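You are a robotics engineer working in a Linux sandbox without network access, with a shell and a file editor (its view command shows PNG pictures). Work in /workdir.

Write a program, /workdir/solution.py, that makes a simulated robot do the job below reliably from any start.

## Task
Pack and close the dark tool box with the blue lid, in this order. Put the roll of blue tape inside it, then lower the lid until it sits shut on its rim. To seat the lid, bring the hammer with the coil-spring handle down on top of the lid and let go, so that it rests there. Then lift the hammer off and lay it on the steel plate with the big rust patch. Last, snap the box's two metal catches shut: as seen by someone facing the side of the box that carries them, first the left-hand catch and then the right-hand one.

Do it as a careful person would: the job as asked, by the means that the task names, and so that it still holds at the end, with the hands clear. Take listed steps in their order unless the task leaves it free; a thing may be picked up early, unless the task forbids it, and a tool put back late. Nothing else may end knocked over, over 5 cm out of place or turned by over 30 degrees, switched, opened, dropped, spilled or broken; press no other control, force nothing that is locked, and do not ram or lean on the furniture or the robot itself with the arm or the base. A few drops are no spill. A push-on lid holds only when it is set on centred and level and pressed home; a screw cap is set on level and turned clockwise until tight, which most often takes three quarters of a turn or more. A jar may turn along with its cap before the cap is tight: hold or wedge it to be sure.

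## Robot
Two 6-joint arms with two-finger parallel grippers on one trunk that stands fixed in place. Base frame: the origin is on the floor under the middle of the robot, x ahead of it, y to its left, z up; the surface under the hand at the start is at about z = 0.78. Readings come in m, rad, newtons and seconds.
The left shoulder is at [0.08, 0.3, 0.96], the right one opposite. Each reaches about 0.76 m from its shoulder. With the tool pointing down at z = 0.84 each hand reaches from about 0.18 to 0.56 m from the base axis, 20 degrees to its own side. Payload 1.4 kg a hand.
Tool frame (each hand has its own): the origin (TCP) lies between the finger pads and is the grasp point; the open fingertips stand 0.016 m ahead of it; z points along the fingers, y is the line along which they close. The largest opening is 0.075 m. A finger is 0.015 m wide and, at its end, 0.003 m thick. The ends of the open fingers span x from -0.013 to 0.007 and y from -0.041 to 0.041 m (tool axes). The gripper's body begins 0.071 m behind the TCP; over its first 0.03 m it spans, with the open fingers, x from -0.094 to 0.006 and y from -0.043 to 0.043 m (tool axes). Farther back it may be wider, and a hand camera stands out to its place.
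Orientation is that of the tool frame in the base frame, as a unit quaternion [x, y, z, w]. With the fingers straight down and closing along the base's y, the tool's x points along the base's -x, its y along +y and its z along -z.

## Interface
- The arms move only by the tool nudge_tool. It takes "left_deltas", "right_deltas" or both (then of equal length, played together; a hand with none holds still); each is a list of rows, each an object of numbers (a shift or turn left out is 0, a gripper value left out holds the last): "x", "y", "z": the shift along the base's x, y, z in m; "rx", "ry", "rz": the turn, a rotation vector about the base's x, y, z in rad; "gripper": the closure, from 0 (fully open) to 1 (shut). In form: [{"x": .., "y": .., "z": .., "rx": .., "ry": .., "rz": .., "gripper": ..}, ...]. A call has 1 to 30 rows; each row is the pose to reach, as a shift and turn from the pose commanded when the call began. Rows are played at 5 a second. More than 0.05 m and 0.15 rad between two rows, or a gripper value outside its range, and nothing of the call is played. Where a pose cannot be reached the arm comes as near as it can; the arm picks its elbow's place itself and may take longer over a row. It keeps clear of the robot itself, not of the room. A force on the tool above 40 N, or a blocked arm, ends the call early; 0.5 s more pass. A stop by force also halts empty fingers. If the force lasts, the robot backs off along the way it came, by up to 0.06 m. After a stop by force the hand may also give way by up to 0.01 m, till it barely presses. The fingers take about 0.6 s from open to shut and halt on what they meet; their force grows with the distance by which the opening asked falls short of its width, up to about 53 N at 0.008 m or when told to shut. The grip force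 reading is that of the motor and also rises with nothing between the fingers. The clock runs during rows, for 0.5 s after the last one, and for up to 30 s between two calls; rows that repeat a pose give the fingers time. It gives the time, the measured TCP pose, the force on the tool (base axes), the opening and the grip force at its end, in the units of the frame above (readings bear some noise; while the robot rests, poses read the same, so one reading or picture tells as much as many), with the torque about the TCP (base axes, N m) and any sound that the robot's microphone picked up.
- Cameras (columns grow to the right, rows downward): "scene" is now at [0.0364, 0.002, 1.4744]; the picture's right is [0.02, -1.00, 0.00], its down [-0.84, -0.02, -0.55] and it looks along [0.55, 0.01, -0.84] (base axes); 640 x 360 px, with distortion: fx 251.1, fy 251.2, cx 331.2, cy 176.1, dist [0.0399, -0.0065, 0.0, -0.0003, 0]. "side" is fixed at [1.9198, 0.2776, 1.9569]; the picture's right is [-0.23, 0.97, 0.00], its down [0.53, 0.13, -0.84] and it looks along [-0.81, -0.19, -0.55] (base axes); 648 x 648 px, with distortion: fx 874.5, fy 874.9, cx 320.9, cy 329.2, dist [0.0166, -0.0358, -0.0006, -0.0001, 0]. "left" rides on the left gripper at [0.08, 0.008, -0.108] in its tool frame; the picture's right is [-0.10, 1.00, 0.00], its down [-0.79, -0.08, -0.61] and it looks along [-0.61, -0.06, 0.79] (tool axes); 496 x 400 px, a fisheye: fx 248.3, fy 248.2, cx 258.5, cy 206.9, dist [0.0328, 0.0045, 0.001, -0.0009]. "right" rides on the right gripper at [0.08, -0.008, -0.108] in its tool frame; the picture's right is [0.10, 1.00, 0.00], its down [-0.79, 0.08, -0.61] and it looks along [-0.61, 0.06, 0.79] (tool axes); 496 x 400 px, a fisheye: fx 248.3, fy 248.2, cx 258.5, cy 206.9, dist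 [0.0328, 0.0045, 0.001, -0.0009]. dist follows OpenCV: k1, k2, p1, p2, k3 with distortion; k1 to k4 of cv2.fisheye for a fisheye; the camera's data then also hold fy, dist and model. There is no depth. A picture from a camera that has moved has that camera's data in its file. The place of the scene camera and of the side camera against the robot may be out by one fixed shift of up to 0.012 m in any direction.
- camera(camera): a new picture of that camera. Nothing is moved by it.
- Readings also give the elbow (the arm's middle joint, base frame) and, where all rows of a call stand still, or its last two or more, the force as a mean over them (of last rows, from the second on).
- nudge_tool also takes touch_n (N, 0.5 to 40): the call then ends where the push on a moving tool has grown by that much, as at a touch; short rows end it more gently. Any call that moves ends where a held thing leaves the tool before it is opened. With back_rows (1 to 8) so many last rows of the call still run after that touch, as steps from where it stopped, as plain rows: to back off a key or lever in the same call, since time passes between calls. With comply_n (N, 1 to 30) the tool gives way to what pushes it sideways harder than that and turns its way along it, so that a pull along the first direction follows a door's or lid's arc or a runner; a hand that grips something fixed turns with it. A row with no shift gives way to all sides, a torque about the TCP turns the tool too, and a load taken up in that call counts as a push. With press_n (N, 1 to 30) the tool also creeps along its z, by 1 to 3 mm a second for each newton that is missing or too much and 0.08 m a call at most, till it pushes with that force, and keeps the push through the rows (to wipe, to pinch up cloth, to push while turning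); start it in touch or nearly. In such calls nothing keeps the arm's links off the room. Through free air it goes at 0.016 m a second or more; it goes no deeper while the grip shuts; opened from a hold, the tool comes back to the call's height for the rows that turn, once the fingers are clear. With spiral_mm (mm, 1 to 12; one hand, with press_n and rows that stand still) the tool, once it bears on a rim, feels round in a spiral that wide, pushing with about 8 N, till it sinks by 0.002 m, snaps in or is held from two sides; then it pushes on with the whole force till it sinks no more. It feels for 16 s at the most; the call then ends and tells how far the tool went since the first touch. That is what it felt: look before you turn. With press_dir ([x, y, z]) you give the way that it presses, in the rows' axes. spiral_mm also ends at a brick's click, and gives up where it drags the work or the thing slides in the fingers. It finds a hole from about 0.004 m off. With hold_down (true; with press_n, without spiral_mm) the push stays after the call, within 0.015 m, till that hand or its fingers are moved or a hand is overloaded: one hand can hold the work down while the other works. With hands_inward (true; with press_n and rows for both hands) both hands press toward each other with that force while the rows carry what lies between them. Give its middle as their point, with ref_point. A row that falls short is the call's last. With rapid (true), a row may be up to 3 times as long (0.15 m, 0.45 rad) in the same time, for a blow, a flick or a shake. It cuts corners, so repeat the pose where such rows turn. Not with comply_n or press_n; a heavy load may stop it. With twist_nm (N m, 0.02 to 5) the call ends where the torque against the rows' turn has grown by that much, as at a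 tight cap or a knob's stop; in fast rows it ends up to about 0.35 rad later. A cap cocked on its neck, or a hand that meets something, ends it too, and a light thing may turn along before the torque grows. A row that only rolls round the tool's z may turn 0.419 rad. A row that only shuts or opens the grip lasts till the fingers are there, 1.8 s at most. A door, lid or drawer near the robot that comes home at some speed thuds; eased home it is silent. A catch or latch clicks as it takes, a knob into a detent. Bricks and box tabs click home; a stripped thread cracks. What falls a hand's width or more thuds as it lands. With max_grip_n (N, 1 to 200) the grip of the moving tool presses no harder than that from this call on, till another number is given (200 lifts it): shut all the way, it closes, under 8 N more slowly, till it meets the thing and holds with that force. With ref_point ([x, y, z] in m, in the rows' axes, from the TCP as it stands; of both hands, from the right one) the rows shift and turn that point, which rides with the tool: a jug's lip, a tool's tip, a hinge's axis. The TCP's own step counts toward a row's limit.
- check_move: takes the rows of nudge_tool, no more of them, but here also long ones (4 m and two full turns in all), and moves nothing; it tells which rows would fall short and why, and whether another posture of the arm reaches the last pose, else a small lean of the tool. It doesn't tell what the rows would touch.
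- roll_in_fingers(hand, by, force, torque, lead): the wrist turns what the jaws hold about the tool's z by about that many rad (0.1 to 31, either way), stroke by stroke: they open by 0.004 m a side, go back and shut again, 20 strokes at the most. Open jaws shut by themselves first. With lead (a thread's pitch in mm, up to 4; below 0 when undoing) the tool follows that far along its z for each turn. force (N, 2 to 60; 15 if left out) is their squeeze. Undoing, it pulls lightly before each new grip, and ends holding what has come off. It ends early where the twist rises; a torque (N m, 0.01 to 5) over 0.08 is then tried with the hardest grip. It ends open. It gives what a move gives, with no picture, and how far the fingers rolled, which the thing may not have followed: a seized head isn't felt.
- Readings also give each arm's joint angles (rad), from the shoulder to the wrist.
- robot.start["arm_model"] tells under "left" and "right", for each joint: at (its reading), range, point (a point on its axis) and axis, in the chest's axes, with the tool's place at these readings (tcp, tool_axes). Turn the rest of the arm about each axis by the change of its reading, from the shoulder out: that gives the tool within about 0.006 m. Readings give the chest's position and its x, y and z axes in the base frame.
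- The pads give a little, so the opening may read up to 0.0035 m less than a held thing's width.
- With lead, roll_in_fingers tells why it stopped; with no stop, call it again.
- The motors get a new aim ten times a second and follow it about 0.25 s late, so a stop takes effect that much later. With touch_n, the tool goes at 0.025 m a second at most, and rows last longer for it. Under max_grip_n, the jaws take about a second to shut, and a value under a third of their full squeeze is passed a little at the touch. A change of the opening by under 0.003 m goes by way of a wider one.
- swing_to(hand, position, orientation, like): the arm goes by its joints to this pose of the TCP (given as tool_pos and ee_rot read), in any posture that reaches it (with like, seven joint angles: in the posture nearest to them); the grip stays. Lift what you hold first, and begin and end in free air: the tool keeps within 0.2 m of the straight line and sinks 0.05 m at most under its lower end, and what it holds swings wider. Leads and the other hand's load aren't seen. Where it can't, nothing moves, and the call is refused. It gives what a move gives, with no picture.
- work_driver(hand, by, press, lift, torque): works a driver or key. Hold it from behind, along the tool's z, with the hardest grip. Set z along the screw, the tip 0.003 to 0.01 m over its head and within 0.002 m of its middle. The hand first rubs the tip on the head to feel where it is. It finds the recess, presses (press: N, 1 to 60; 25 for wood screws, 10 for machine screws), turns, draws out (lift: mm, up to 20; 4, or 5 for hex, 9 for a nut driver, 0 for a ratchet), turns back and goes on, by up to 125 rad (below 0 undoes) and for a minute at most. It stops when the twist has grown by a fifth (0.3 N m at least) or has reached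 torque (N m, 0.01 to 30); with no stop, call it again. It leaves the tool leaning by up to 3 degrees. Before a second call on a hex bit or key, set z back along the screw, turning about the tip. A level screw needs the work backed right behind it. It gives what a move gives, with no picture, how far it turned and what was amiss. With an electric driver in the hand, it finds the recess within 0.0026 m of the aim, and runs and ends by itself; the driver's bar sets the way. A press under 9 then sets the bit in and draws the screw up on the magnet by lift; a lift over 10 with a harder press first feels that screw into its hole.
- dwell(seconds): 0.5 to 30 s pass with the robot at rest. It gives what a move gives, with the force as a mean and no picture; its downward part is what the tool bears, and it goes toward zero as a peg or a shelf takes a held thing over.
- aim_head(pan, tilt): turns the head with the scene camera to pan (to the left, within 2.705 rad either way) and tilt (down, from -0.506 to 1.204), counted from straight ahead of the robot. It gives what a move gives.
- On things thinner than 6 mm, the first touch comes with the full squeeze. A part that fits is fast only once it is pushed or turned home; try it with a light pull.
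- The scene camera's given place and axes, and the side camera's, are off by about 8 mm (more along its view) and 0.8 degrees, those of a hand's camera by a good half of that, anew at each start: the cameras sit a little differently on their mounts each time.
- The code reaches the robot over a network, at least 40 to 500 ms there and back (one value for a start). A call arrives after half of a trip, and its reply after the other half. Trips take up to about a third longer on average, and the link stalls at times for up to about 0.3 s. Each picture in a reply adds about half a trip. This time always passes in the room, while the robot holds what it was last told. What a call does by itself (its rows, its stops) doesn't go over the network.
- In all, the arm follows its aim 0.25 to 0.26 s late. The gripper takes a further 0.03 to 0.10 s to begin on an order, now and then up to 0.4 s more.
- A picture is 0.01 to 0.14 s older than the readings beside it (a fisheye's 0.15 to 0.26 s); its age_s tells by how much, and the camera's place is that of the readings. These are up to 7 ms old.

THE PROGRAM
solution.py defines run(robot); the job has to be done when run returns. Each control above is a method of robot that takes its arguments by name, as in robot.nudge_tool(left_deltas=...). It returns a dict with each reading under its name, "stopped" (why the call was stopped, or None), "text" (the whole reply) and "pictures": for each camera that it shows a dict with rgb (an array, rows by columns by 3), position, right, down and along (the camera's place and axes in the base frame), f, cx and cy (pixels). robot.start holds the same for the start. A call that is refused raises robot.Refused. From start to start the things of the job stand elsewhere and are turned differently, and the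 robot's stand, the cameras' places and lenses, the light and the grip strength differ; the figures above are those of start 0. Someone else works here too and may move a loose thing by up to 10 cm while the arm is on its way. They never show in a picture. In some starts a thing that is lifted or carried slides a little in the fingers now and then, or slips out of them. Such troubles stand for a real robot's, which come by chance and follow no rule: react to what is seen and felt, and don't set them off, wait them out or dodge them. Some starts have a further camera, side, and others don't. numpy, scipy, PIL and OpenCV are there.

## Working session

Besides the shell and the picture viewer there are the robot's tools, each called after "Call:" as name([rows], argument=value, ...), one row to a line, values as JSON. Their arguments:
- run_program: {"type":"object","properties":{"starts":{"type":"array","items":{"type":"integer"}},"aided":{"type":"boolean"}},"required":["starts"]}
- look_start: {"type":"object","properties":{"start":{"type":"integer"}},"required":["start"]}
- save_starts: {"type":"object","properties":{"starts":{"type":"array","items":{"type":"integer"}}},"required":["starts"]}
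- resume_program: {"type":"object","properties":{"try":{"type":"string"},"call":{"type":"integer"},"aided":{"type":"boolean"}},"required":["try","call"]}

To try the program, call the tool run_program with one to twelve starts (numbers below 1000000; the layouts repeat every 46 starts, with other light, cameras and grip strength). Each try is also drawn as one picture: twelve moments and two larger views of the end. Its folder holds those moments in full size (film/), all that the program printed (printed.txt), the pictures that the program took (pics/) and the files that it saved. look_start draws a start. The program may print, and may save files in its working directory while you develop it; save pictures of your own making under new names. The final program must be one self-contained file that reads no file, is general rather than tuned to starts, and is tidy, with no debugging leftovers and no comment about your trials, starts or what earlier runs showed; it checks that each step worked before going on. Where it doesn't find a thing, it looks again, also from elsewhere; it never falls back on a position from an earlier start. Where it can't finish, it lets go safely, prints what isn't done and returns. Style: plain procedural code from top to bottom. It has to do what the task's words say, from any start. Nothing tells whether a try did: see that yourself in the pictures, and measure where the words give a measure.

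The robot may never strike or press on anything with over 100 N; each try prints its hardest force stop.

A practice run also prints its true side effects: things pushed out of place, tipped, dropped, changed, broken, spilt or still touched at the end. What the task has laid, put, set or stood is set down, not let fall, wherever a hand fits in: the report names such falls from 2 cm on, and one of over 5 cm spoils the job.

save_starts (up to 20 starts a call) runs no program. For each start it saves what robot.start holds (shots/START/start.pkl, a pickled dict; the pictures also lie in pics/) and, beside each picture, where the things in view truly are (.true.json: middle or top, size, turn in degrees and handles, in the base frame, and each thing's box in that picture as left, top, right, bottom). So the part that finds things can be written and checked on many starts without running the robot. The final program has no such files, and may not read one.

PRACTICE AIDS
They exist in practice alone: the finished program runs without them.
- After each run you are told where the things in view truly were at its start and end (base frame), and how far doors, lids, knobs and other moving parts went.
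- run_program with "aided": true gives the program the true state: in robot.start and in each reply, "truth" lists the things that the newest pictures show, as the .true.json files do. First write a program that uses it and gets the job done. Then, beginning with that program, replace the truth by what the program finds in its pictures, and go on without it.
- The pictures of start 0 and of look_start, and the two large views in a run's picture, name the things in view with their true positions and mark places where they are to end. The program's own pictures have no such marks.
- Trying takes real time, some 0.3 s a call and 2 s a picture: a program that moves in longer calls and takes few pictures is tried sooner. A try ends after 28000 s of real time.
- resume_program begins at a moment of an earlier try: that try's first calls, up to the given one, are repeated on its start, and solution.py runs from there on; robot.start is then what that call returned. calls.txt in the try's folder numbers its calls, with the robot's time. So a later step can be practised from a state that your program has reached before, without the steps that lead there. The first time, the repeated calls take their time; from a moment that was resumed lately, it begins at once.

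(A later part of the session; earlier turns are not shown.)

Call:
run_program(starts=[623133,412523,631639,630860,606283,9521,703269,446181,165644,674026,74248,809155])

```text
start 623133: the program ran to its end; ended at 409 s after 152 calls; force stops 0; side effects: none; picture: runs/032_start623133/film.png
truly, at the start (base frame, m): masking tape middle [0.313, 0.03, 0.792], turned 90.0 degrees; tool box middle [0.534, -0.19, 0.841], turned 170.0 degrees; tool box lid middle [0.503, -0.362, 0.998], turned to 105.0 degrees (shut 0.0, open 105.0); chipping hammer middle [0.405, 0.224, 0.794], turned -177.0 degrees; rusty base plate middle [0.367, -0.52, 0.784], turned 114.0 degrees; left tool box catch middle [0.667, -0.082, 0.879], turned to 90.0 degrees (shut 0.0, open 90.0); right tool box catch middle [0.447, -0.043, 0.879], turned to 90.0 degrees (shut 0.0, open 90.0); fine grinding disc middle [0.498, 0.47, 0.789], turned 120.0 degrees; small bolt middle [0.374, 0.55, 0.784], turned 90.0 degrees; small bolt middle [0.414, 0.55, 0.784], turned 90.0 degrees; tube offcut middle [0.51, -0.57, 0.792], turned 110.0 degrees; vice jaw middle [0.198, -0.81, 0.85], slid to -0.0 (shut 0.0, open 0.08); vice screw bar middle [0.123, -0.81, 0.826], turned to -0.0 degrees (shut 0.0, open 200.0); tube offcut middle [0.55, -0.635, 0.792], turned 150.0 degrees; tube offcut middle [0.595, -0.55, 0.792], turned -170.0 degrees; socket switch middle [0.274, 0.695, 0.834], turned to 10.0 degrees (shut -10.0, open 10.0)
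truly, at the end (base frame, m): masking tape middle [0.482, -0.197, 0.796], turned 3.0 degrees; tool box middle [0.535, -0.191, 0.841], turned 170.0 degrees; tool box lid middle [0.535, -0.189, 0.947], turned to -0.0 degrees (shut 0.0, open 105.0); chipping hammer middle [0.368, -0.534, 0.8], turned 113.0 degrees; rusty base plate middle [0.367, -0.52, 0.784], turned 114.0 degrees; left tool box catch middle [0.665, -0.098, 0.901], turned to 0.0 degrees (shut 0.0, open 90.0); right tool box catch middle [0.444, -0.059, 0.901], turned to 0.0 degrees (shut 0.0, open 90.0); small bolt middle [0.374, 0.55, 0.784], turned 90.0 degrees; small bolt middle [0.414, 0.55, 0.784], turned 90.0 degrees; vice jaw middle [0.198, -0.81, 0.85], slid to -0.0 (shut 0.0, open 0.08); vice screw bar middle [0.123, -0.81, 0.826], turned to -0.0 degrees (shut 0.0, open 200.0); fine grinding disc middle [0.498, 0.47, 0.789], turned 120.0 degrees; tube offcut middle [0.51, -0.57, 0.792], turned 110.0 degrees; fibre sanding disc middle [0.509, 0.641, 0.784], turned 160.0 degrees; fibre sanding disc middle [0.518, 0.631, 0.782], turned 120.0 degrees; tube offcut middle [0.55, -0.635, 0.792], turned 150.0 degrees
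truly, parts that move: tool box lid turns from 0 (shut) to 105 (open) degrees: 105 at the start, -0 to 105 on the way, -0 at the end; left tool box catch turns from 0 (shut) to 90 (open) degrees: 90 at the start, -0 to 90 on the way, 0 at the end; right tool box catch turns from 0 (shut) to 90 (open) degrees: 90 at the start, -0 to 90 on the way, 0 at the end; vice jaw slides from 0 (shut) to 80 (open) mm: -0 at the start, -0 to -0 on the way, -0 at the end; vice screw bar turns from 0 (shut) to 200 (open) degrees: -0 at the start, -0 to -0 on the way, -0 at the end; socket switch turns from -10 (shut) to 10 (open) degrees: 10 at the start, 10 to 10 on the way, 10 at the end; spindle lock button slides from 0 (shut) to 4 (open) mm: -0 at the start, -0 to -0 on the way, -0 at the end; grinder switch slides from 0 (shut) to 10 (open) mm: -0 at the start, -0 to -0 on the way, -0 at the end
Done: find the tool box
Done: put the tape in the box
Done: shut the lid
Done: rest the hammer on the lid
Done: lay the hammer on the plate
Done: get at the catches
Done: snap the left catch
Done: snap the right catch
Done: draw the hands clear

start 412523: the program ran to its end; ended at 513 s after 179 calls; force stops 0; side effects: none; picture: runs/032_start412523/film.png
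truly, at the start (base frame, m): masking tape middle [0.321, 0.151, 0.792], turned -157.0 degrees; tool box middle [0.577, -0.07, 0.841], turned 180.0 degrees; tool box lid middle [0.577, -0.245, 0.998], turned to 105.0 degrees (shut 0.0, open 105.0); chipping hammer middle [0.572, 0.204, 0.794], turned -86.0 degrees; rusty base plate middle [0.376, -0.347, 0.784], turned -91.0 degrees; left tool box catch middle [0.689, 0.06, 0.879], turned to 90.0 degrees (shut 0.0, open 90.0); right tool box catch middle [0.465, 0.06, 0.879], turned to 90.0 degrees (shut 0.0, open 90.0); fine grinding disc middle [0.498, 0.47, 0.789], turned 120.0 degrees; tube offcut middle [0.51, -0.57, 0.792], turned 110.0 degrees; small bolt middle [0.374, 0.55, 0.784], turned 90.0 degrees; small bolt middle [0.414, 0.55, 0.784], turned 90.0 degrees; tube offcut middle [0.595, -0.55, 0.792], turned -170.0 degrees; tube offcut middle [0.55, -0.635, 0.792], turned 150.0 degrees; wire brush middle [0.65, 0.5, 0.8], turned 90.0 degrees; fibre sanding disc middle [0.518, 0.631, 0.782], turned 120.0 degrees; fibre sanding disc middle [0.509, 0.641, 0.784], turned 160.0 degrees
truly, at the end (base frame, m): masking tape middle [0.57, -0.056, 0.796], turned 171.0 degrees; tool box middle [0.578, -0.07, 0.841], turned 180.0 degrees; tool box lid middle [0.578, -0.068, 0.947], turned to -0.0 degrees (shut 0.0, open 105.0); chipping hammer middle [0.39, -0.366, 0.8], turned 133.0 degrees; rusty base plate middle [0.376, -0.347, 0.784], turned -91.0 degrees; left tool box catch middle [0.69, 0.044, 0.901], turned to 0.0 degrees (shut 0.0, open 90.0); right tool box catch middle [0.466, 0.044, 0.901], turned to 0.1 degrees (shut 0.0, open 90.0); socket switch middle [0.274, 0.695, 0.834], turned to 10.0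 degrees (shut -10.0, open 10.0); small bolt middle [0.374, 0.55, 0.784], turned 90.0 degrees; small bolt middle [0.414, 0.55, 0.784], turned 90.0 degrees; vice jaw middle [0.198, -0.81, 0.85], slid to -0.0 (shut 0.0, open 0.08); vice screw bar middle [0.123, -0.81, 0.826], turned to -0.0 degrees (shut 0.0, open 200.0); tube offcut middle [0.51, -0.57, 0.792], turned 110.0 degrees; fine grinding disc middle [0.498, 0.47, 0.789], turned 120.0 degrees; fibre sanding disc middle [0.509, 0.641, 0.784], turned 160.0 degrees; fibre sanding disc middle [0.518, 0.631, 0.782], turned 120.0 degrees
truly, parts that move: tool box lid turns from 0 (shut) to 105 (open) degrees: 105 at the start, -0 to 105 on the way, -0 at the end; left tool box catch turns from 0 (shut) to 90 (open) degrees: 90 at the start, -0 to 90 on the way, 0 at the end; right tool box catch turns from 0 (shut) to 90 (open) degrees: 90 at the start, 0.1 to 90 on the way, 0.1 at the end; socket switch turns from -10 (shut) to 10 (open) degrees: 10 at the start, 10 to 10 on the way, 10 at the end; vice jaw slides from 0 (shut) to 80 (open) mm: -0 at the start, -0 to -0 on the way, -0 at the end; vice screw bar turns from 0 (shut) to 200 (open) degrees: -0 at the start, -0 to -0 on the way, -0 at the end; spindle lock button slides from 0 (shut) to 4 (open) mm: -0 at the start, -0 to -0 on the way, -0 at the end; grinder switch slides from 0 (shut) to 10 (open) mm: -0 at the start, -0 to -0 on the way, -0 at the end
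Done: find the tool box
Done: put the tape in the box
Done: shut the lid
Done: rest the hammer on the lid
Done: lay the hammer on the plate
Done: get at the catches
Done: snap the left catch
Done: snap the right catch
Done: draw the hands clear

start 631639: the program ran to its end; ended at 477 s after 190 calls; force stops 0; side effects: none; picture: runs/032_start631639/film.png
truly, at the start (base frame, m): masking tape middle [0.29, 0.12, 0.792], turned -122.0 degrees; tool box middle [0.612, -0.087, 0.841], turned 178.0 degrees; tool box lid middle [0.605, -0.261, 0.998], turned to 105.0 degrees (shut 0.0, open 105.0); chipping hammer middle [0.495, 0.222, 0.794], turned 107.0 degrees; rusty base plate middle [0.366, -0.44, 0.784], turned -48.0 degrees; left tool box catch middle [0.729, 0.038, 0.879], turned to 90.0 degrees (shut 0.0, open 90.0); right tool box catch middle [0.506, 0.047, 0.879], turned to 90.0 degrees (shut 0.0, open 90.0); fine grinding disc middle [0.498, 0.47, 0.789], turned 120.0 degrees; tube offcut middle [0.51, -0.57, 0.792], turned 110.0 degrees; small bolt middle [0.414, 0.55, 0.784], turned 90.0 degrees; small bolt middle [0.374, 0.55, 0.784], turned 90.0 degrees; tube offcut middle [0.595, -0.55, 0.792], turned -170.0 degrees; tube offcut middle [0.55, -0.635, 0.792], turned 150.0 degrees; wire brush middle [0.65, 0.5, 0.8], turned 90.0 degrees; fibre sanding disc middle [0.518, 0.631, 0.782], turned 120.0 degrees; fibre sanding disc middle [0.509, 0.641, 0.784], turned 160.0 degrees
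truly, at the end (base frame, m): masking tape middle [0.597, -0.078, 0.796], turned 144.0 degrees; tool box middle [0.604, -0.092, 0.841], turned 178.0 degrees; tool box lid middle [0.604, -0.09, 0.947], turned to -0.0 degrees (shut 0.0, open 105.0); chipping hammer middle [0.373, -0.451, 0.8], turned 110.0 degrees; rusty base plate middle [0.366, -0.44, 0.784], turned -48.0 degrees; left tool box catch middle [0.72, 0.019, 0.901], turned to 0.0 degrees (shut 0.0, open 90.0); right tool box catch middle [0.496, 0.025, 0.901], turned to 0.0 degrees (shut 0.0, open 90.0); socket switch middle [0.274, 0.695, 0.834], turned to 10.0 degrees (shut -10.0, open 10.0); small bolt middle [0.374, 0.55, 0.784], turned 90.0 degrees; small bolt middle [0.414, 0.55, 0.784], turned 90.0 degrees; vice jaw middle [0.198, -0.81, 0.85], slid to -0.0 (shut 0.0, open 0.08); vice screw bar middle [0.123, -0.81, 0.826], turned to -0.0 degrees (shut 0.0, open 200.0); tube offcut middle [0.51, -0.57, 0.792], turned 110.0 degrees; fine grinding disc middle [0.498, 0.47, 0.789], turned 120.0 degrees; fibre sanding disc middle [0.509, 0.641, 0.784], turned 160.0 degrees; fibre sanding disc middle [0.518, 0.631, 0.782], turned 120.0 degrees
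truly, parts that move: tool box lid turns from 0 (shut) to 105 (open) degrees: 105 at the start, -0 to 105 on the way, -0 at the end; left tool box catch turns from 0 (shut) to 90 (open) degrees: 90 at the start, -0 to 90 on the way, 0 at the end; right tool box catch turns from 0 (shut) to 90 (open) degrees: 90 at the start, -0 to 90 on the way, 0 at the end; socket switch turns from -10 (shut) to 10 (open) degrees: 10 at the start, 10 to 10 on the way, 10 at the end; vice jaw slides from 0 (shut) to 80 (open) mm: -0 at the start, -0 to -0 on the way, -0 at the end; vice screw bar turns from 0 (shut) to 200 (open) degrees: -0 at the start, -0 to -0 on the way, -0 at the end; spindle lock button slides from 0 (shut) to 4 (open) mm: -0 at the start, -0 to -0 on the way, -0 at the end; grinder switch slides from 0 (shut) to 10 (open) mm: -0 at the start, -0 to -0 on the way, -0 at the end
Done: find the tool box
Trouble, trying to put the tape in the box: the tape isn't where it was
Done: put the tape in the box
Done: shut the lid
Done: rest the hammer on the lid
Done: lay the hammer on the plate
Done: get at the catches
Done: snap the left catch
Done: snap the right catch
Done: draw the hands clear

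start 630860: the program ran to its end; ended at 447 s after 152 calls; force stops 0; side effects: none; picture: runs/032_start630860/film.png
truly, at the start (base frame, m): masking tape middle [0.263, -0.036, 0.792], turned 90.0 degrees; tool box middle [0.484, -0.277, 0.841], turned -179.0 degrees; tool box lid middle [0.488, -0.452, 0.998], turned to 105.0 degrees (shut 0.0, open 105.0); chipping hammer middle [0.468, 0.139, 0.794], turned 93.0 degrees; rusty base plate middle [0.275, -0.475, 0.784], turned -174.0 degrees; left tool box catch middle [0.593, -0.145, 0.879], turned to 90.0 degrees (shut 0.0, open 90.0); right tool box catch middle [0.369, -0.15, 0.879], turned to 90.0 degrees (shut 0.0, open 90.0); fine grinding disc middle [0.448, 0.42, 0.789], turned 120.0 degrees; small bolt middle [0.364, 0.5, 0.784], turned 90.0 degrees; small bolt middle [0.324, 0.5, 0.784], turned 90.0 degrees; wire brush middle [0.6, 0.45, 0.8], turned 90.0 degrees; fibre sanding disc middle [0.468, 0.581, 0.782], turned 120.0 degrees; fibre sanding disc middle [0.459, 0.591, 0.784], turned 160.0 degrees; flat file middle [0.68, 0.458, 0.789], turned 90.0 degrees; fibre sanding disc middle [0.488, 0.634, 0.781], turned 90.0 degrees; coarse grinding disc middle [0.757, 0.183, 0.797], turned -171.0 degrees
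truly, at the end (base frame, m): masking tape middle [0.38, -0.289, 0.796], turned 101.0 degrees; tool box middle [0.487, -0.273, 0.841], turned -178.0 degrees; tool box lid middle [0.487, -0.271, 0.947], turned to -0.0 degrees (shut 0.0, open 105.0); chipping hammer middle [0.297, -0.49, 0.801], turned -160.0 degrees; rusty base plate middle [0.275, -0.475, 0.784], turned -174.0 degrees; left tool box catch middle [0.594, -0.154, 0.901], turned to 0.0 degrees (shut 0.0, open 90.0); right tool box catch middle [0.371, -0.163, 0.901], turned to 0.1 degrees (shut 0.0, open 90.0); small bolt middle [0.324, 0.5, 0.784], turned 90.0 degrees; small bolt middle [0.364, 0.5, 0.784], turned 90.0 degrees; fine grinding disc middle [0.448, 0.42, 0.789], turned 120.0 degrees; fibre sanding disc middle [0.459, 0.591, 0.784], turned 160.0 degrees; fibre sanding disc middle [0.468, 0.581, 0.782], turned 120.0 degrees; tube offcut middle [0.46, -0.62, 0.792], turned 110.0 degrees; fibre sanding disc middle [0.488, 0.634, 0.781], turned 90.0 degrees; vice jaw middle [0.148, -0.86, 0.85], slid to -0.0 (shut 0.0, open 0.08); tube offcut middle [0.5, -0.685, 0.792], turned 150.0 degrees
truly, parts that move: tool box lid turns from 0 (shut) to 105 (open) degrees: 105 at the start, -0 to 105 on the way, -0 at the end; left tool box catch turns from 0 (shut) to 90 (open) degrees: 90 at the start, -0 to 90 on the way, 0 at the end; right tool box catch turns from 0 (shut) to 90 (open) degrees: 90 at the start, 0.1 to 90 on the way, 0.1 at the end; vice jaw slides from 0 (shut) to 80 (open) mm: -0 at the start, -0 to -0 on the way, -0 at the end; vice screw bar turns from 0 (shut) to 200 (open) degrees: -0 at the start, -0 to -0 on the way, -0 at the end; spindle lock button slides from 0 (shut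) to 4 (open) mm: -0 at the start, -0 to -0 on the way, -0 at the end; socket switch turns from -10 (shut) to 10 (open) degrees: 10 at the start, 10 to 10 on the way, 10 at the end; grinder switch slides from 0 (shut) to 10 (open) mm: -0 at the start, -0 to -0 on the way, -0 at the end
Done: find the tool box
Done: put the tape in the box
Done: shut the lid
Done: rest the hammer on the lid
Done: lay the hammer on the plate
Done: get at the catches
Done: snap the left catch
Done: snap the right catch
Done: draw the hands clear

start 606283: the program ran to its end; ended at 407 s after 148 calls; force stops 0; side effects: none; picture: runs/032_start606283/film.png
truly, at the start (base frame, m): masking tape middle [0.551, 0.137, 0.792], turned 167.0 degrees; tool box middle [0.592, -0.072, 0.841], turned -175.0 degrees; tool box lid middle [0.609, -0.246, 0.998], turned to 105.0 degrees (shut 0.0, open 105.0); chipping hammer middle [0.61, 0.335, 0.794], turned 173.0 degrees; rusty base plate middle [0.648, -0.329, 0.784], turned -67.0 degrees; left tool box catch middle [0.691, 0.068, 0.879], turned to 90.0 degrees (shut 0.0, open 90.0); right tool box catch middle [0.468, 0.046, 0.879], turned to 90.0 degrees (shut 0.0, open 90.0); vice screw bar middle [0.373, -0.76, 0.826], turned to -0.0 degrees (shut 0.0, open 200.0); vice jaw middle [0.448, -0.76, 0.85], slid to -0.0 (shut 0.0, open 0.08); small bolt middle [0.624, 0.6, 0.784], turned 90.0 degrees; tube offcut middle [0.76, -0.52, 0.792], turned 110.0 degrees; small bolt middle [0.664, 0.6, 0.784], turned 90.0 degrees; fine grinding disc middle [0.748, 0.52, 0.789], turned 120.0 degrees
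truly, at the end (base frame, m): masking tape middle [0.587, -0.084, 0.796], turned -152.0 degrees; tool box middle [0.593, -0.072, 0.841], turned -174.0 degrees; tool box lid middle [0.592, -0.07, 0.947], turned to -0.0 degrees (shut 0.0, open 105.0); chipping hammer middle [0.671, -0.329, 0.8], turned 166.0 degrees; rusty base plate middle [0.648, -0.329, 0.784], turned -67.0 degrees; left tool box catch middle [0.693, 0.053, 0.901], turned to 0.0 degrees (shut 0.0, open 90.0); right tool box catch middle [0.47, 0.031, 0.901], turned to 0.1 degrees (shut 0.0, open 90.0); vice screw bar middle [0.373, -0.76, 0.826], turned to -0.0 degrees (shut 0.0, open 200.0); vice jaw middle [0.448, -0.76, 0.85], slid to -0.0 (shut 0.0, open 0.08); socket switch middle [0.524, 0.745, 0.834], turned to 10.0 degrees (shut -10.0, open 10.0)
truly, parts that move: tool box lid turns from 0 (shut) to 105 (open) degrees: 105 at the start, -0 to 105 on the way, -0 at the end; left tool box catch turns from 0 (shut) to 90 (open) degrees: 90 at the start, -0 to 90 on the way, 0 at the end; right tool box catch turns from 0 (shut) to 90 (open) degrees: 90 at the start, 0.1 to 90 on the way, 0.1 at the end; vice screw bar turns from 0 (shut) to 200 (open) degrees: -0 at the start, -0 to -0 on the way, -0 at the end; vice jaw slides from 0 (shut) to 80 (open) mm: -0 at the start, -0 to -0 on the way, -0 at the end; socket switch turns from -10 (shut) to 10 (open) degrees: 10 at the start, 10 to 10 on the way, 10 at the end; spindle lock button slides from 0 (shut) to 4 (open) mm: -0 at the start, -0 to -0 on the way, -0 at the end
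Done: find the tool box
Done: put the tape in the box
Done: shut the lid
Done: rest the hammer on the lid
Done: lay the hammer on the plate
Done: get at the catches
Done: snap the left catch
Done: snap the right catch
Done: draw the hands clear

start 9521: the program ran to its end; ended at 388 s after 148 calls; force stops 1, the hardest at 40 N; side effects: none; picture: runs/032_start9521/film.png
truly, at the start (base frame, m): masking tape middle [0.313, 0.232, 0.792], turned 90.0 degrees; tool box middle [0.52, 0.063, 0.841], turned 180.0 degrees; tool box lid middle [0.52, -0.112, 0.998], turned to 105.0 degrees (shut 0.0, open 105.0); chipping hammer middle [0.47, 0.359, 0.794], turned -180.0 degrees; rusty base plate middle [0.4, -0.358, 0.784], turned 173.0 degrees; left tool box catch middle [0.632, 0.193, 0.879], turned to 90.0 degrees (shut 0.0, open 90.0); right tool box catch middle [0.408, 0.193, 0.879], turned to 90.0 degrees (shut 0.0, open 90.0); fine grinding disc middle [0.498, 0.52, 0.789], turned 120.0 degrees; tube offcut middle [0.51, -0.52, 0.792], turned 110.0 degrees; tube offcut middle [0.595, -0.5, 0.792], turned -170.0 degrees; small bolt middle [0.414, 0.6, 0.784], turned 90.0 degrees; small bolt middle [0.374, 0.6, 0.784], turned 90.0 degrees; tube offcut middle [0.55, -0.585, 0.792], turned 150.0 degrees; wire brush middle [0.65, 0.55, 0.8], turned 90.0 degrees; fibre sanding disc middle [0.518, 0.681, 0.782], turned 120.0 degrees; fibre sanding disc middle [0.509, 0.691, 0.784], turned 160.0 degrees
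truly, at the end (base frame, m): masking tape middle [0.48, -0.005, 0.796], turned 16.0 degrees; tool box middle [0.531, 0.017, 0.841], turned -173.0 degrees; tool box lid middle [0.531, 0.018, 0.947], turned to -0.0 degrees (shut 0.0, open 105.0); chipping hammer middle [0.422, -0.363, 0.801], turned -173.0 degrees; rusty base plate middle [0.4, -0.358, 0.784], turned 173.0 degrees; left tool box catch middle [0.629, 0.143, 0.901], turned to 0.0 degrees (shut 0.0, open 90.0); right tool box catch middle [0.406, 0.117, 0.901], turned to 0.0 degrees (shut 0.0, open 90.0); small bolt middle [0.374, 0.6, 0.784], turned 90.0 degrees; socket switch middle [0.274, 0.745, 0.834], turned to 10.0 degrees (shut -10.0, open 10.0); vice jaw middle [0.198, -0.76, 0.85], slid to -0.0 (shut 0.0, open 0.08); small bolt middle [0.414, 0.6, 0.784], turned 90.0 degrees; vice screw bar middle [0.123, -0.76, 0.826], turned to -0.0 degrees (shut 0.0, open 200.0); fine grinding disc middle [0.498, 0.52, 0.789], turned 120.0 degrees; tube offcut middle [0.51, -0.52, 0.792], turned 110.0 degrees; fibre sanding disc middle [0.509, 0.691, 0.784], turned 160.0 degrees; fibre sanding disc middle [0.518, 0.681, 0.782], turned 120.0 degrees
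truly, parts that move: tool box lid turns from 0 (shut) to 105 (open) degrees: 105 at the start, -0 to 105 on the way, -0 at the end; left tool box catch turns from 0 (shut) to 90 (open) degrees: 90 at the start, -0 to 90 on the way, 0 at the end; right tool box catch turns from 0 (shut) to 90 (open) degrees: 90 at the start, -0 to 90 on the way, 0 at the end; socket switch turns from -10 (shut) to 10 (open) degrees: 10 at the start, 10 to 10 on the way, 10 at the end; vice jaw slides from 0 (shut) to 80 (open) mm: -0 at the start, -0 to -0 on the way, -0 at the end; spindle lock button slides from 0 (shut) to 4 (open) mm: -0 at the start, -0 to -0 on the way, -0 at the end; grinder switch slides from 0 (shut) to 10 (open) mm: -0 at the start, -0 to -0 on the way, -0 at the end; vice screw bar turns from 0 (shut) to 200 (open) degrees: -0 at the start, -0 to -0 on the way, -0 at the end
Done: find the tool box
Done: put the tape in the box
Trouble, trying to shut the lid: the right hand was stopped: stopped in row 1 (right hand): the force on the tool passed its limit at 40 N (the readings are from after the stop); the commanded pose is now the measured one
Done: shut the lid
Done: rest the hammer on the lid
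Done: lay the hammer on the plate
Done: get at the catches
Done: snap the left catch
Done: snap the right catch
Done: draw the hands clear

start 703269: the program ran to its end; ended at 424 s after 157 calls; force stops 0; side effects: none; picture: runs/032_start703269/film.png
truly, at the start (base frame, m): masking tape middle [0.363, 0.029, 0.792], turned 90.0 degrees; tool box middle [0.505, -0.204, 0.841], turned -172.0 degrees; tool box lid middle [0.528, -0.377, 0.998], turned to 105.0 degrees (shut 0.0, open 105.0); chipping hammer middle [0.606, 0.101, 0.794], turned -164.0 degrees; rusty base plate middle [0.439, -0.448, 0.784], turned 99.0 degrees; left tool box catch middle [0.599, -0.061, 0.879], turned to 90.0 degrees (shut 0.0, open 90.0); right tool box catch middle [0.377, -0.09, 0.879], turned to 90.0 degrees (shut 0.0, open 90.0); fine grinding disc middle [0.548, 0.47, 0.789], turned 120.0 degrees; small bolt middle [0.424, 0.55, 0.784], turned 90.0 degrees; small bolt middle [0.464, 0.55, 0.784], turned 90.0 degrees; fibre sanding disc middle [0.568, 0.631, 0.782], turned 120.0 degrees; wire brush middle [0.7, 0.5, 0.8], turned 90.0 degrees; fibre sanding disc middle [0.559, 0.641, 0.784], turned 160.0 degrees; tube offcut middle [0.56, -0.57, 0.792], turned 110.0 degrees; tube offcut middle [0.645, -0.55, 0.792], turned -170.0 degrees; fibre sanding disc middle [0.588, 0.684, 0.781], turned 90.0 degrees
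truly, at the end (base frame, m): masking tape middle [0.419, -0.207, 0.796], turned -64.0 degrees; tool box middle [0.504, -0.205, 0.841], turned -172.0 degrees; tool box lid middle [0.503, -0.203, 0.947], turned to -0.0 degrees (shut 0.0, open 105.0); chipping hammer middle [0.454, -0.464, 0.8], turned 155.0 degrees; rusty base plate middle [0.439, -0.448, 0.784], turned 99.0 degrees; left tool box catch middle [0.599, -0.077, 0.901], turned to 0.0 degrees (shut 0.0, open 90.0); right tool box catch middle [0.377, -0.108, 0.901], turned to 0.0 degrees (shut 0.0, open 90.0); small bolt middle [0.424, 0.55, 0.784], turned 90.0 degrees; vice jaw middle [0.248, -0.81, 0.85], slid to -0.0 (shut 0.0, open 0.08); small bolt middle [0.464, 0.55, 0.784], turned 90.0 degrees; vice screw bar middle [0.173, -0.81, 0.826], turned to -0.0 degrees (shut 0.0, open 200.0); fine grinding disc middle [0.548, 0.47, 0.789], turned 120.0 degrees; tube offcut middle [0.56, -0.57, 0.792], turned 110.0 degrees; fibre sanding disc middle [0.559, 0.641, 0.784], turned 160.0 degrees; fibre sanding disc middle [0.568, 0.631, 0.782], turned 120.0 degrees
truly, parts that move: tool box lid turns from 0 (shut) to 105 (open) degrees: 105 at the start, -0 to 105 on the way, -0 at the end; left tool box catch turns from 0 (shut) to 90 (open) degrees: 90 at the start, 0 to 90 on the way, 0 at the end; right tool box catch turns from 0 (shut) to 90 (open) degrees: 90 at the start, -0 to 90 on the way, 0 at the end; vice jaw slides from 0 (shut) to 80 (open) mm: -0 at the start, -0 to -0 on the way, -0 at the end; vice screw bar turns from 0 (shut) to 200 (open) degrees: -0 at the start, -0 to -0 on the way, -0 at the end; socket switch turns from -10 (shut) to 10 (open) degrees: 10 at the start, 10 to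 10 on the way, 10 at the end
Done: find the tool box
Done: put the tape in the box
Done: shut the lid
Done: rest the hammer on the lid
Done: lay the hammer on the plate
Done: get at the catches
Done: snap the left catch
Done: snap the right catch
Done: draw the hands clear

start 446181: the program ran to its end; ended at 399 s after 152 calls; force stops 0; side effects: none; picture: runs/032_start446181/film.png
truly, at the start (base frame, m): masking tape middle [0.293, 0.1, 0.792], turned 90.0 degrees; tool box middle [0.501, -0.07, 0.841], turned 180.0 degrees; tool box lid middle [0.501, -0.245, 0.998], turned to 105.0 degrees (shut 0.0, open 105.0); chipping hammer middle [0.407, 0.265, 0.794], turned -167.0 degrees; rusty base plate middle [0.461, -0.337, 0.784], turned -29.0 degrees; left tool box catch middle [0.613, 0.06, 0.879], turned to 90.0 degrees (shut 0.0, open 90.0); right tool box catch middle [0.389, 0.06, 0.879], turned to 90.0 degrees (shut 0.0, open 90.0); tube offcut middle [0.46, -0.57, 0.792], turned 110.0 degrees; fine grinding disc middle [0.448, 0.47, 0.789], turned 120.0 degrees; tube offcut middle [0.545, -0.55, 0.792], turned -170.0 degrees; small bolt middle [0.364, 0.55, 0.784], turned 90.0 degrees; tube offcut middle [0.5, -0.635, 0.792], turned 150.0 degrees; small bolt middle [0.324, 0.55, 0.784], turned 90.0 degrees; wire brush middle [0.6, 0.5, 0.8], turned 90.0 degrees; fibre sanding disc middle [0.468, 0.631, 0.782], turned 120.0 degrees; fibre sanding disc middle [0.459, 0.641, 0.784], turned 160.0 degrees
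truly, at the end (base frame, m): masking tape middle [0.472, -0.083, 0.796], turned 26.0 degrees; tool box middle [0.501, -0.07, 0.841], turned 180.0 degrees; tool box lid middle [0.501, -0.068, 0.947], turned to -0.0 degrees (shut 0.0, open 105.0); chipping hammer middle [0.492, -0.346, 0.8], turned 161.0 degrees; rusty base plate middle [0.461, -0.337, 0.784], turned -29.0 degrees; left tool box catch middle [0.613, 0.043, 0.901], turned to 0.0 degrees (shut 0.0, open 90.0); right tool box catch middle [0.389, 0.044, 0.901], turned to 0.0 degrees (shut 0.0, open 90.0); small bolt middle [0.324, 0.55, 0.784], turned 90.0 degrees; small bolt middle [0.364, 0.55, 0.784], turned 90.0 degrees; grinder plug middle [0.225, 0.78, 0.842], turned 90.0 degrees; fine grinding disc middle [0.448, 0.47, 0.789], turned 120.0 degrees; tube offcut middle [0.46, -0.57, 0.792], turned 110.0 degrees; vice jaw middle [0.148, -0.81, 0.85], slid to -0.0 (shut 0.0, open 0.08); fibre sanding disc middle [0.459, 0.641, 0.784], turned 160.0 degrees; fibre sanding disc middle [0.468, 0.631, 0.782], turned 120.0 degrees; tube offcut middle [0.5, -0.635, 0.792], turned 150.0 degrees
truly, parts that move: tool box lid turns from 0 (shut) to 105 (open) degrees: 105 at the start, -0 to 105 on the way, -0 at the end; left tool box catch turns from 0 (shut) to 90 (open) degrees: 90 at the start, -0 to 90 on the way, 0 at the end; right tool box catch turns from 0 (shut) to 90 (open) degrees: 90 at the start, -0 to 90 on the way, 0 at the end; vice jaw slides from 0 (shut) to 80 (open) mm: -0 at the start, -0 to -0 on the way, -0 at the end; vice screw bar turns from 0 (shut) to 200 (open) degrees: -0 at the start, -0 to -0 on the way, -0 at the end; spindle lock button slides from 0 (shut) to 4 (open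) mm: -0 at the start, -0 to -0 on the way, -0 at the end; grinder switch slides from 0 (shut) to 10 (open) mm: -0 at the start, -0 to -0 on the way, -0 at the end
Done: find the tool box
Done: put the tape in the box
Done: shut the lid
Done: rest the hammer on the lid
Done: lay the hammer on the plate
Done: get at the catches
Done: snap the left catch
Done: snap the right catch
Done: draw the hands clear

start 165644: the program ran to its end; ended at 409 s after 154 calls; force stops 0; side effects: none; picture: runs/032_start165644/film.png
truly, at the start (base frame, m): masking tape middle [0.342, 0.1, 0.792], turned 90.0 degrees; tool box middle [0.549, -0.07, 0.841], turned 180.0 degrees; tool box lid middle [0.549, -0.245, 0.998], turned to 105.0 degrees (shut 0.0, open 105.0); chipping hammer middle [0.577, 0.201, 0.794], turned -137.0 degrees; rusty base plate middle [0.518, -0.288, 0.784], turned 33.0 degrees; left tool box catch middle [0.661, 0.06, 0.879], turned to 90.0 degrees (shut 0.0, open 90.0); right tool box catch middle [0.437, 0.06, 0.879], turned to 90.0 degrees (shut 0.0, open 90.0); small bolt middle [0.474, 0.55, 0.784], turned 90.0 degrees; fine grinding disc middle [0.598, 0.47, 0.789], turned 120.0 degrees; small bolt middle [0.514, 0.55, 0.784], turned 90.0 degrees; tube offcut middle [0.61, -0.57, 0.792], turned 110.0 degrees; tube offcut middle [0.695, -0.55, 0.792], turned -170.0 degrees; tube offcut middle [0.65, -0.635, 0.792], turned 150.0 degrees; fibre sanding disc middle [0.618, 0.631, 0.782], turned 120.0 degrees; fibre sanding disc middle [0.609, 0.641, 0.784], turned 160.0 degrees; vice jaw middle [0.298, -0.81, 0.85], slid to -0.0 (shut 0.0, open 0.08)
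truly, at the end (base frame, m): masking tape middle [0.536, -0.09, 0.796], turned 43.0 degrees; tool box middle [0.549, -0.07, 0.841], turned 180.0 degrees; tool box lid middle [0.549, -0.068, 0.947], turned to -0.0 degrees (shut 0.0, open 105.0); chipping hammer middle [0.555, -0.282, 0.8], turned -159.0 degrees; rusty base plate middle [0.518, -0.288, 0.784], turned 33.0 degrees; left tool box catch middle [0.661, 0.044, 0.901], turned to 0.0 degrees (shut 0.0, open 90.0); right tool box catch middle [0.437, 0.044, 0.901], turned to 0.1 degrees (shut 0.0, open 90.0); small bolt middle [0.474, 0.55, 0.784], turned 90.0 degrees; vice jaw middle [0.298, -0.81, 0.85], slid to -0.0 (shut 0.0, open 0.08); vice screw bar middle [0.223, -0.81, 0.826], turned to -0.0 degrees (shut 0.0, open 200.0); small bolt middle [0.514, 0.55, 0.784], turned 90.0 degrees; fine grinding disc middle [0.598, 0.47, 0.789], turned 120.0 degrees
truly, parts that move: tool box lid turns from 0 (shut) to 105 (open) degrees: 105 at the start, -0 to 105 on the way, -0 at the end; left tool box catch turns from 0 (shut) to 90 (open) degrees: 90 at the start, -0 to 90 on the way, 0 at the end; right tool box catch turns from 0 (shut) to 90 (open) degrees: 90 at the start, 0.1 to 90 on the way, 0.1 at the end; vice jaw slides from 0 (shut) to 80 (open) mm: -0 at the start, -0 to -0 on the way, -0 at the end; vice screw bar turns from 0 (shut) to 200 (open) degrees: -0 at the start, -0 to -0 on the way, -0 at the end; socket switch turns from -10 (shut) to 10 (open) degrees: 10 at the start, 10 to 10 on the way, 10 at the end; spindle lock button slides from 0 (shut) to 4 (open) mm: -0 at the start, -0 to -0 on the way, -0 at the end
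Done: find the tool box
Done: put the tape in the box
Done: shut the lid
Done: rest the hammer on the lid
Done: lay the hammer on the plate
Done: get at the catches
Done: snap the left catch
Done: snap the right catch
Done: draw the hands clear

start 674026: the program ran to its end; ended at 483 s after 185 calls; force stops 0; side effects: none; picture: runs/032_start674026/film.png
truly, at the start (base frame, m): masking tape middle [0.332, 0.068, 0.792], turned -134.0 degrees; tool box middle [0.57, -0.14, 0.841], turned 180.0 degrees; tool box lid middle [0.57, -0.315, 0.998], turned to 105.0 degrees (shut 0.0, open 105.0); chipping hammer middle [0.54, 0.208, 0.794], turned 71.0 degrees; rusty base plate middle [0.476, -0.362, 0.784], turned 85.0 degrees; left tool box catch middle [0.682, -0.01, 0.879], turned to 90.0 degrees (shut 0.0, open 90.0); right tool box catch middle [0.458, -0.01, 0.879], turned to 90.0 degrees (shut 0.0, open 90.0); fine grinding disc middle [0.548, 0.47, 0.789], turned 120.0 degrees; tube offcut middle [0.56, -0.57, 0.792], turned 110.0 degrees; small bolt middle [0.424, 0.55, 0.784], turned 90.0 degrees; small bolt middle [0.464, 0.55, 0.784], turned 90.0 degrees; tube offcut middle [0.6, -0.635, 0.792], turned 150.0 degrees; fibre sanding disc middle [0.568, 0.631, 0.782], turned 120.0 degrees; wire brush middle [0.7, 0.5, 0.8], turned 90.0 degrees; fibre sanding disc middle [0.559, 0.641, 0.784], turned 160.0 degrees; socket switch middle [0.324, 0.695, 0.834], turned to 10.0 degrees (shut -10.0, open 10.0)
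truly, at the end (base frame, m): masking tape middle [0.548, -0.152, 0.796], turned 141.0 degrees; tool box middle [0.57, -0.141, 0.841], turned -180.0 degrees; tool box lid middle [0.57, -0.139, 0.947], turned to -0.0 degrees (shut 0.0, open 105.0); chipping hammer middle [0.49, -0.374, 0.8], turned 163.0 degrees; rusty base plate middle [0.476, -0.362, 0.784], turned 85.0 degrees; left tool box catch middle [0.682, -0.027, 0.901], turned to 0.0 degrees (shut 0.0, open 90.0); right tool box catch middle [0.458, -0.027, 0.901], turned to 0.0 degrees (shut 0.0, open 90.0); socket switch middle [0.324, 0.695, 0.834], turned to 10.0 degrees (shut -10.0, open 10.0); small bolt middle [0.424, 0.55, 0.784], turned 90.0 degrees; grinder plug middle [0.325, 0.78, 0.842], turned 90.0 degrees; small bolt middle [0.464, 0.55, 0.784], turned 90.0 degrees; vice jaw middle [0.248, -0.81, 0.85], slid to -0.0 (shut 0.0, open 0.08); vice screw bar middle [0.173, -0.81, 0.826], turned to -0.0 degrees (shut 0.0, open 200.0); fine grinding disc middle [0.548, 0.47, 0.789], turned 120.0 degrees; tube offcut middle [0.56, -0.57, 0.792], turned 110.0 degrees; fibre sanding disc middle [0.559, 0.641, 0.784], turned 160.0 degrees
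truly, parts that move: tool box lid turns from 0 (shut) to 105 (open) degrees: 105 at the start, -0 to 105 on the way, -0 at the end; left tool box catch turns from 0 (shut) to 90 (open) degrees: 90 at the start, -0 to 90 on the way, 0 at the end; right tool box catch turns from 0 (shut) to 90 (open) degrees: 90 at the start, -0 to 90 on the way, 0 at the end; socket switch turns from -10 (shut) to 10 (open) degrees: 10 at the start, 10 to 10 on the way, 10 at the end; vice jaw slides from 0 (shut) to 80 (open) mm: -0 at the start, -0 to -0 on the way, -0 at the end; vice screw bar turns from 0 (shut) to 200 (open) degrees: -0 at the start, -0 to -0 on the way, -0 at the end; spindle lock button slides from 0 (shut) to 4 (open) mm: -0 at the start, -0 to -0 on the way, -0 at the end
Done: find the tool box
Done: put the tape in the box
Done: shut the lid
Done: rest the hammer on the lid
Done: lay the hammer on the plate
Done: get at the catches
Done: snap the left catch
Done: snap the right catch
Done: draw the hands clear

start 74248: the program ran to its end; ended at 397 s after 151 calls; force stops 0; side effects: none; picture: runs/032_start74248/film.png
truly, at the start (base frame, m): masking tape middle [0.313, 0.017, 0.792], turned 90.0 degrees; tool box middle [0.52, -0.153, 0.841], turned 180.0 degrees; tool box lid middle [0.52, -0.328, 0.998], turned to 105.0 degrees (shut 0.0, open 105.0); chipping hammer middle [0.523, 0.266, 0.794], turned 175.0 degrees; rusty base plate middle [0.335, -0.501, 0.784], turned -94.0 degrees; left tool box catch middle [0.632, -0.023, 0.879], turned to 90.0 degrees (shut 0.0, open 90.0); right tool box catch middle [0.408, -0.023, 0.879], turned to 90.0 degrees (shut 0.0, open 90.0); fine grinding disc middle [0.498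, 0.47, 0.789], turned 120.0 degrees; small bolt middle [0.414, 0.55, 0.784], turned 90.0 degrees; small bolt middle [0.374, 0.55, 0.784], turned 90.0 degrees; wire brush middle [0.65, 0.5, 0.8], turned 90.0 degrees; fibre sanding disc middle [0.518, 0.631, 0.782], turned 120.0 degrees; fibre sanding disc middle [0.509, 0.641, 0.784], turned 160.0 degrees; tube offcut middle [0.595, -0.55, 0.792], turned -170.0 degrees; tube offcut middle [0.51, -0.57, 0.792], turned 110.0 degrees; flat file middle [0.73, 0.508, 0.789], turned 90.0 degrees
truly, at the end (base frame, m): masking tape middle [0.461, -0.169, 0.796], turned 13.0 degrees; tool box middle [0.519, -0.154, 0.841], turned -180.0 degrees; tool box lid middle [0.519, -0.152, 0.947], turned to -0.0 degrees (shut 0.0, open 105.0); chipping hammer middle [0.331, -0.512, 0.8], turned 82.0 degrees; rusty base plate middle [0.335, -0.501, 0.784], turned -94.0 degrees; left tool box catch middle [0.631, -0.04, 0.901], turned to 0.0 degrees (shut 0.0, open 90.0); right tool box catch middle [0.407, -0.04, 0.901], turned to 0.1 degrees (shut 0.0, open 90.0); small bolt middle [0.374, 0.55, 0.784], turned 90.0 degrees; small bolt middle [0.414, 0.55, 0.784], turned 90.0 degrees; vice jaw middle [0.198, -0.81, 0.85], slid to -0.0 (shut 0.0, open 0.08); fine grinding disc middle [0.498, 0.47, 0.789], turned 120.0 degrees; vice screw bar middle [0.123, -0.81, 0.826], turned to -0.0 degrees (shut 0.0, open 200.0); tube offcut middle [0.51, -0.57, 0.792], turned 110.0 degrees; fibre sanding disc middle [0.509, 0.641, 0.784], turned 160.0 degrees; fibre sanding disc middle [0.518, 0.631, 0.782], turned 120.0 degrees; tube offcut middle [0.55, -0.635, 0.792], turned 150.0 degrees
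truly, parts that move: tool box lid turns from 0 (shut) to 105 (open) degrees: 105 at the start, -0 to 105 on the way, -0 at the end; left tool box catch turns from 0 (shut) to 90 (open) degrees: 90 at the start, -0 to 90 on the way, 0 at the end; right tool box catch turns from 0 (shut) to 90 (open) degrees: 90 at the start, 0.1 to 90 on the way, 0.1 at the end; vice jaw slides from 0 (shut) to 80 (open) mm: -0 at the start, -0 to -0 on the way, -0 at the end; vice screw bar turns from 0 (shut) to 200 (open) degrees: -0 at the start, -0 to -0 on the way, -0 at the end; spindle lock button slides from 0 (shut) to 4 (open) mm: -0 at the start, -0 to -0 on the way, -0 at the end
Done: find the tool box
Done: put the tape in the box
Done: shut the lid
Done: rest the hammer on the lid
Done: lay the hammer on the plate
Done: get at the catches
Done: snap the left catch
Done: snap the right catch
Done: draw the hands clear

start 809155: the program ran to its end; ended at 443 s after 153 calls; force stops 0; side effects: none; picture: runs/032_start809155/film.png
truly, at the start (base frame, m): masking tape middle [0.373, 0.142, 0.792], turned 168.0 degrees; tool box middle [0.581, -0.05, 0.841], turned -178.0 degrees; tool box lid middle [0.588, -0.224, 0.998], turned to 105.0 degrees (shut 0.0, open 105.0); chipping hammer middle [0.449, 0.32, 0.794], turned -167.0 degrees; rusty base plate middle [0.398, -0.406, 0.784], turned 102.0 degrees; left tool box catch middle [0.688, 0.084, 0.879], turned to 90.0 degrees (shut 0.0, open 90.0); right tool box catch middle [0.464, 0.075, 0.879], turned to 90.0 degrees (shut 0.0, open 90.0); tube offcut middle [0.51, -0.52, 0.792], turned 110.0 degrees; tube offcut middle [0.595, -0.5, 0.792], turned -170.0 degrees; tube offcut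 middle [0.55, -0.585, 0.792], turned 150.0 degrees; fine grinding disc middle [0.498, 0.52, 0.789], turned 120.0 degrees; small bolt middle [0.374, 0.6, 0.784], turned 90.0 degrees; small bolt middle [0.414, 0.6, 0.784], turned 90.0 degrees; offcut tin middle [0.55, -0.72, 0.835], turned 90.0 degrees; wire brush middle [0.65, 0.55, 0.8], turned 90.0 degrees; vice jaw middle [0.198, -0.76, 0.85], slid to -0.0 (shut 0.0, open 0.08)
truly, at the end (base frame, m): masking tape middle [0.582, -0.069, 0.796], turned 128.0 degrees; tool box middle [0.582, -0.05, 0.841], turned -178.0 degrees; tool box lid middle [0.582, -0.048, 0.947], turned to -0.0 degrees (shut 0.0, open 105.0); chipping hammer middle [0.412, -0.421, 0.8], turned 105.0 degrees; rusty base plate middle [0.398, -0.406, 0.784], turned 102.0 degrees; left tool box catch middle [0.689, 0.069, 0.901], turned to 0.0 degrees (shut 0.0, open 90.0); right tool box catch middle [0.465, 0.059, 0.901], turned to 0.0 degrees (shut 0.0, open 90.0); socket switch middle [0.274, 0.745, 0.834], turned to 10.0 degrees (shut -10.0, open 10.0); vice jaw middle [0.198, -0.76, 0.85], slid to -0.0 (shut 0.0, open 0.08); small bolt middle [0.374, 0.6, 0.784], turned 90.0 degrees; vice screw bar middle [0.123, -0.76, 0.826], turned to -0.0 degrees (shut 0.0, open 200.0); small bolt middle [0.414, 0.6, 0.784], turned 90.0 degrees; tube offcut middle [0.51, -0.52, 0.792], turned 110.0 degrees; fine grinding disc middle [0.498, 0.52, 0.789], turned 120.0 degrees; tube offcut middle [0.55, -0.585, 0.792], turned 150.0 degrees; fibre sanding disc middle [0.509, 0.691, 0.784], turned 160.0 degrees
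truly, parts that move: tool box lid turns from 0 (shut) to 105 (open) degrees: 105 at the start, -0 to 105 on the way, -0 at the end; left tool box catch turns from 0 (shut) to 90 (open) degrees: 90 at the start, -0 to 90 on the way, 0 at the end; right tool box catch turns from 0 (shut) to 90 (open) degrees: 90 at the start, -0 to 90 on the way, 0 at the end; vice jaw slides from 0 (shut) to 80 (open) mm: -0 at the start, -0 to -0 on the way, -0 at the end; vice screw bar turns from 0 (shut) to 200 (open) degrees: -0 at the start, -0 to -0 on the way, -0 at the end; socket switch turns from -10 (shut) to 10 (open) degrees: 10 at the start, 10 to 10 on the way, 10 at the end; spindle lock button slides from 0 (shut) to 4 (open) mm: -0 at the start, -0 to -0 on the way, -0 at the end
Done: find the tool box
Done: put the tape in the box
Done: shut the lid
Done: rest the hammer on the lid
Done: lay the hammer on the plate
Done: get at the catches
Done: snap the left catch
Done: snap the right catch
Done: draw the hands clear
```

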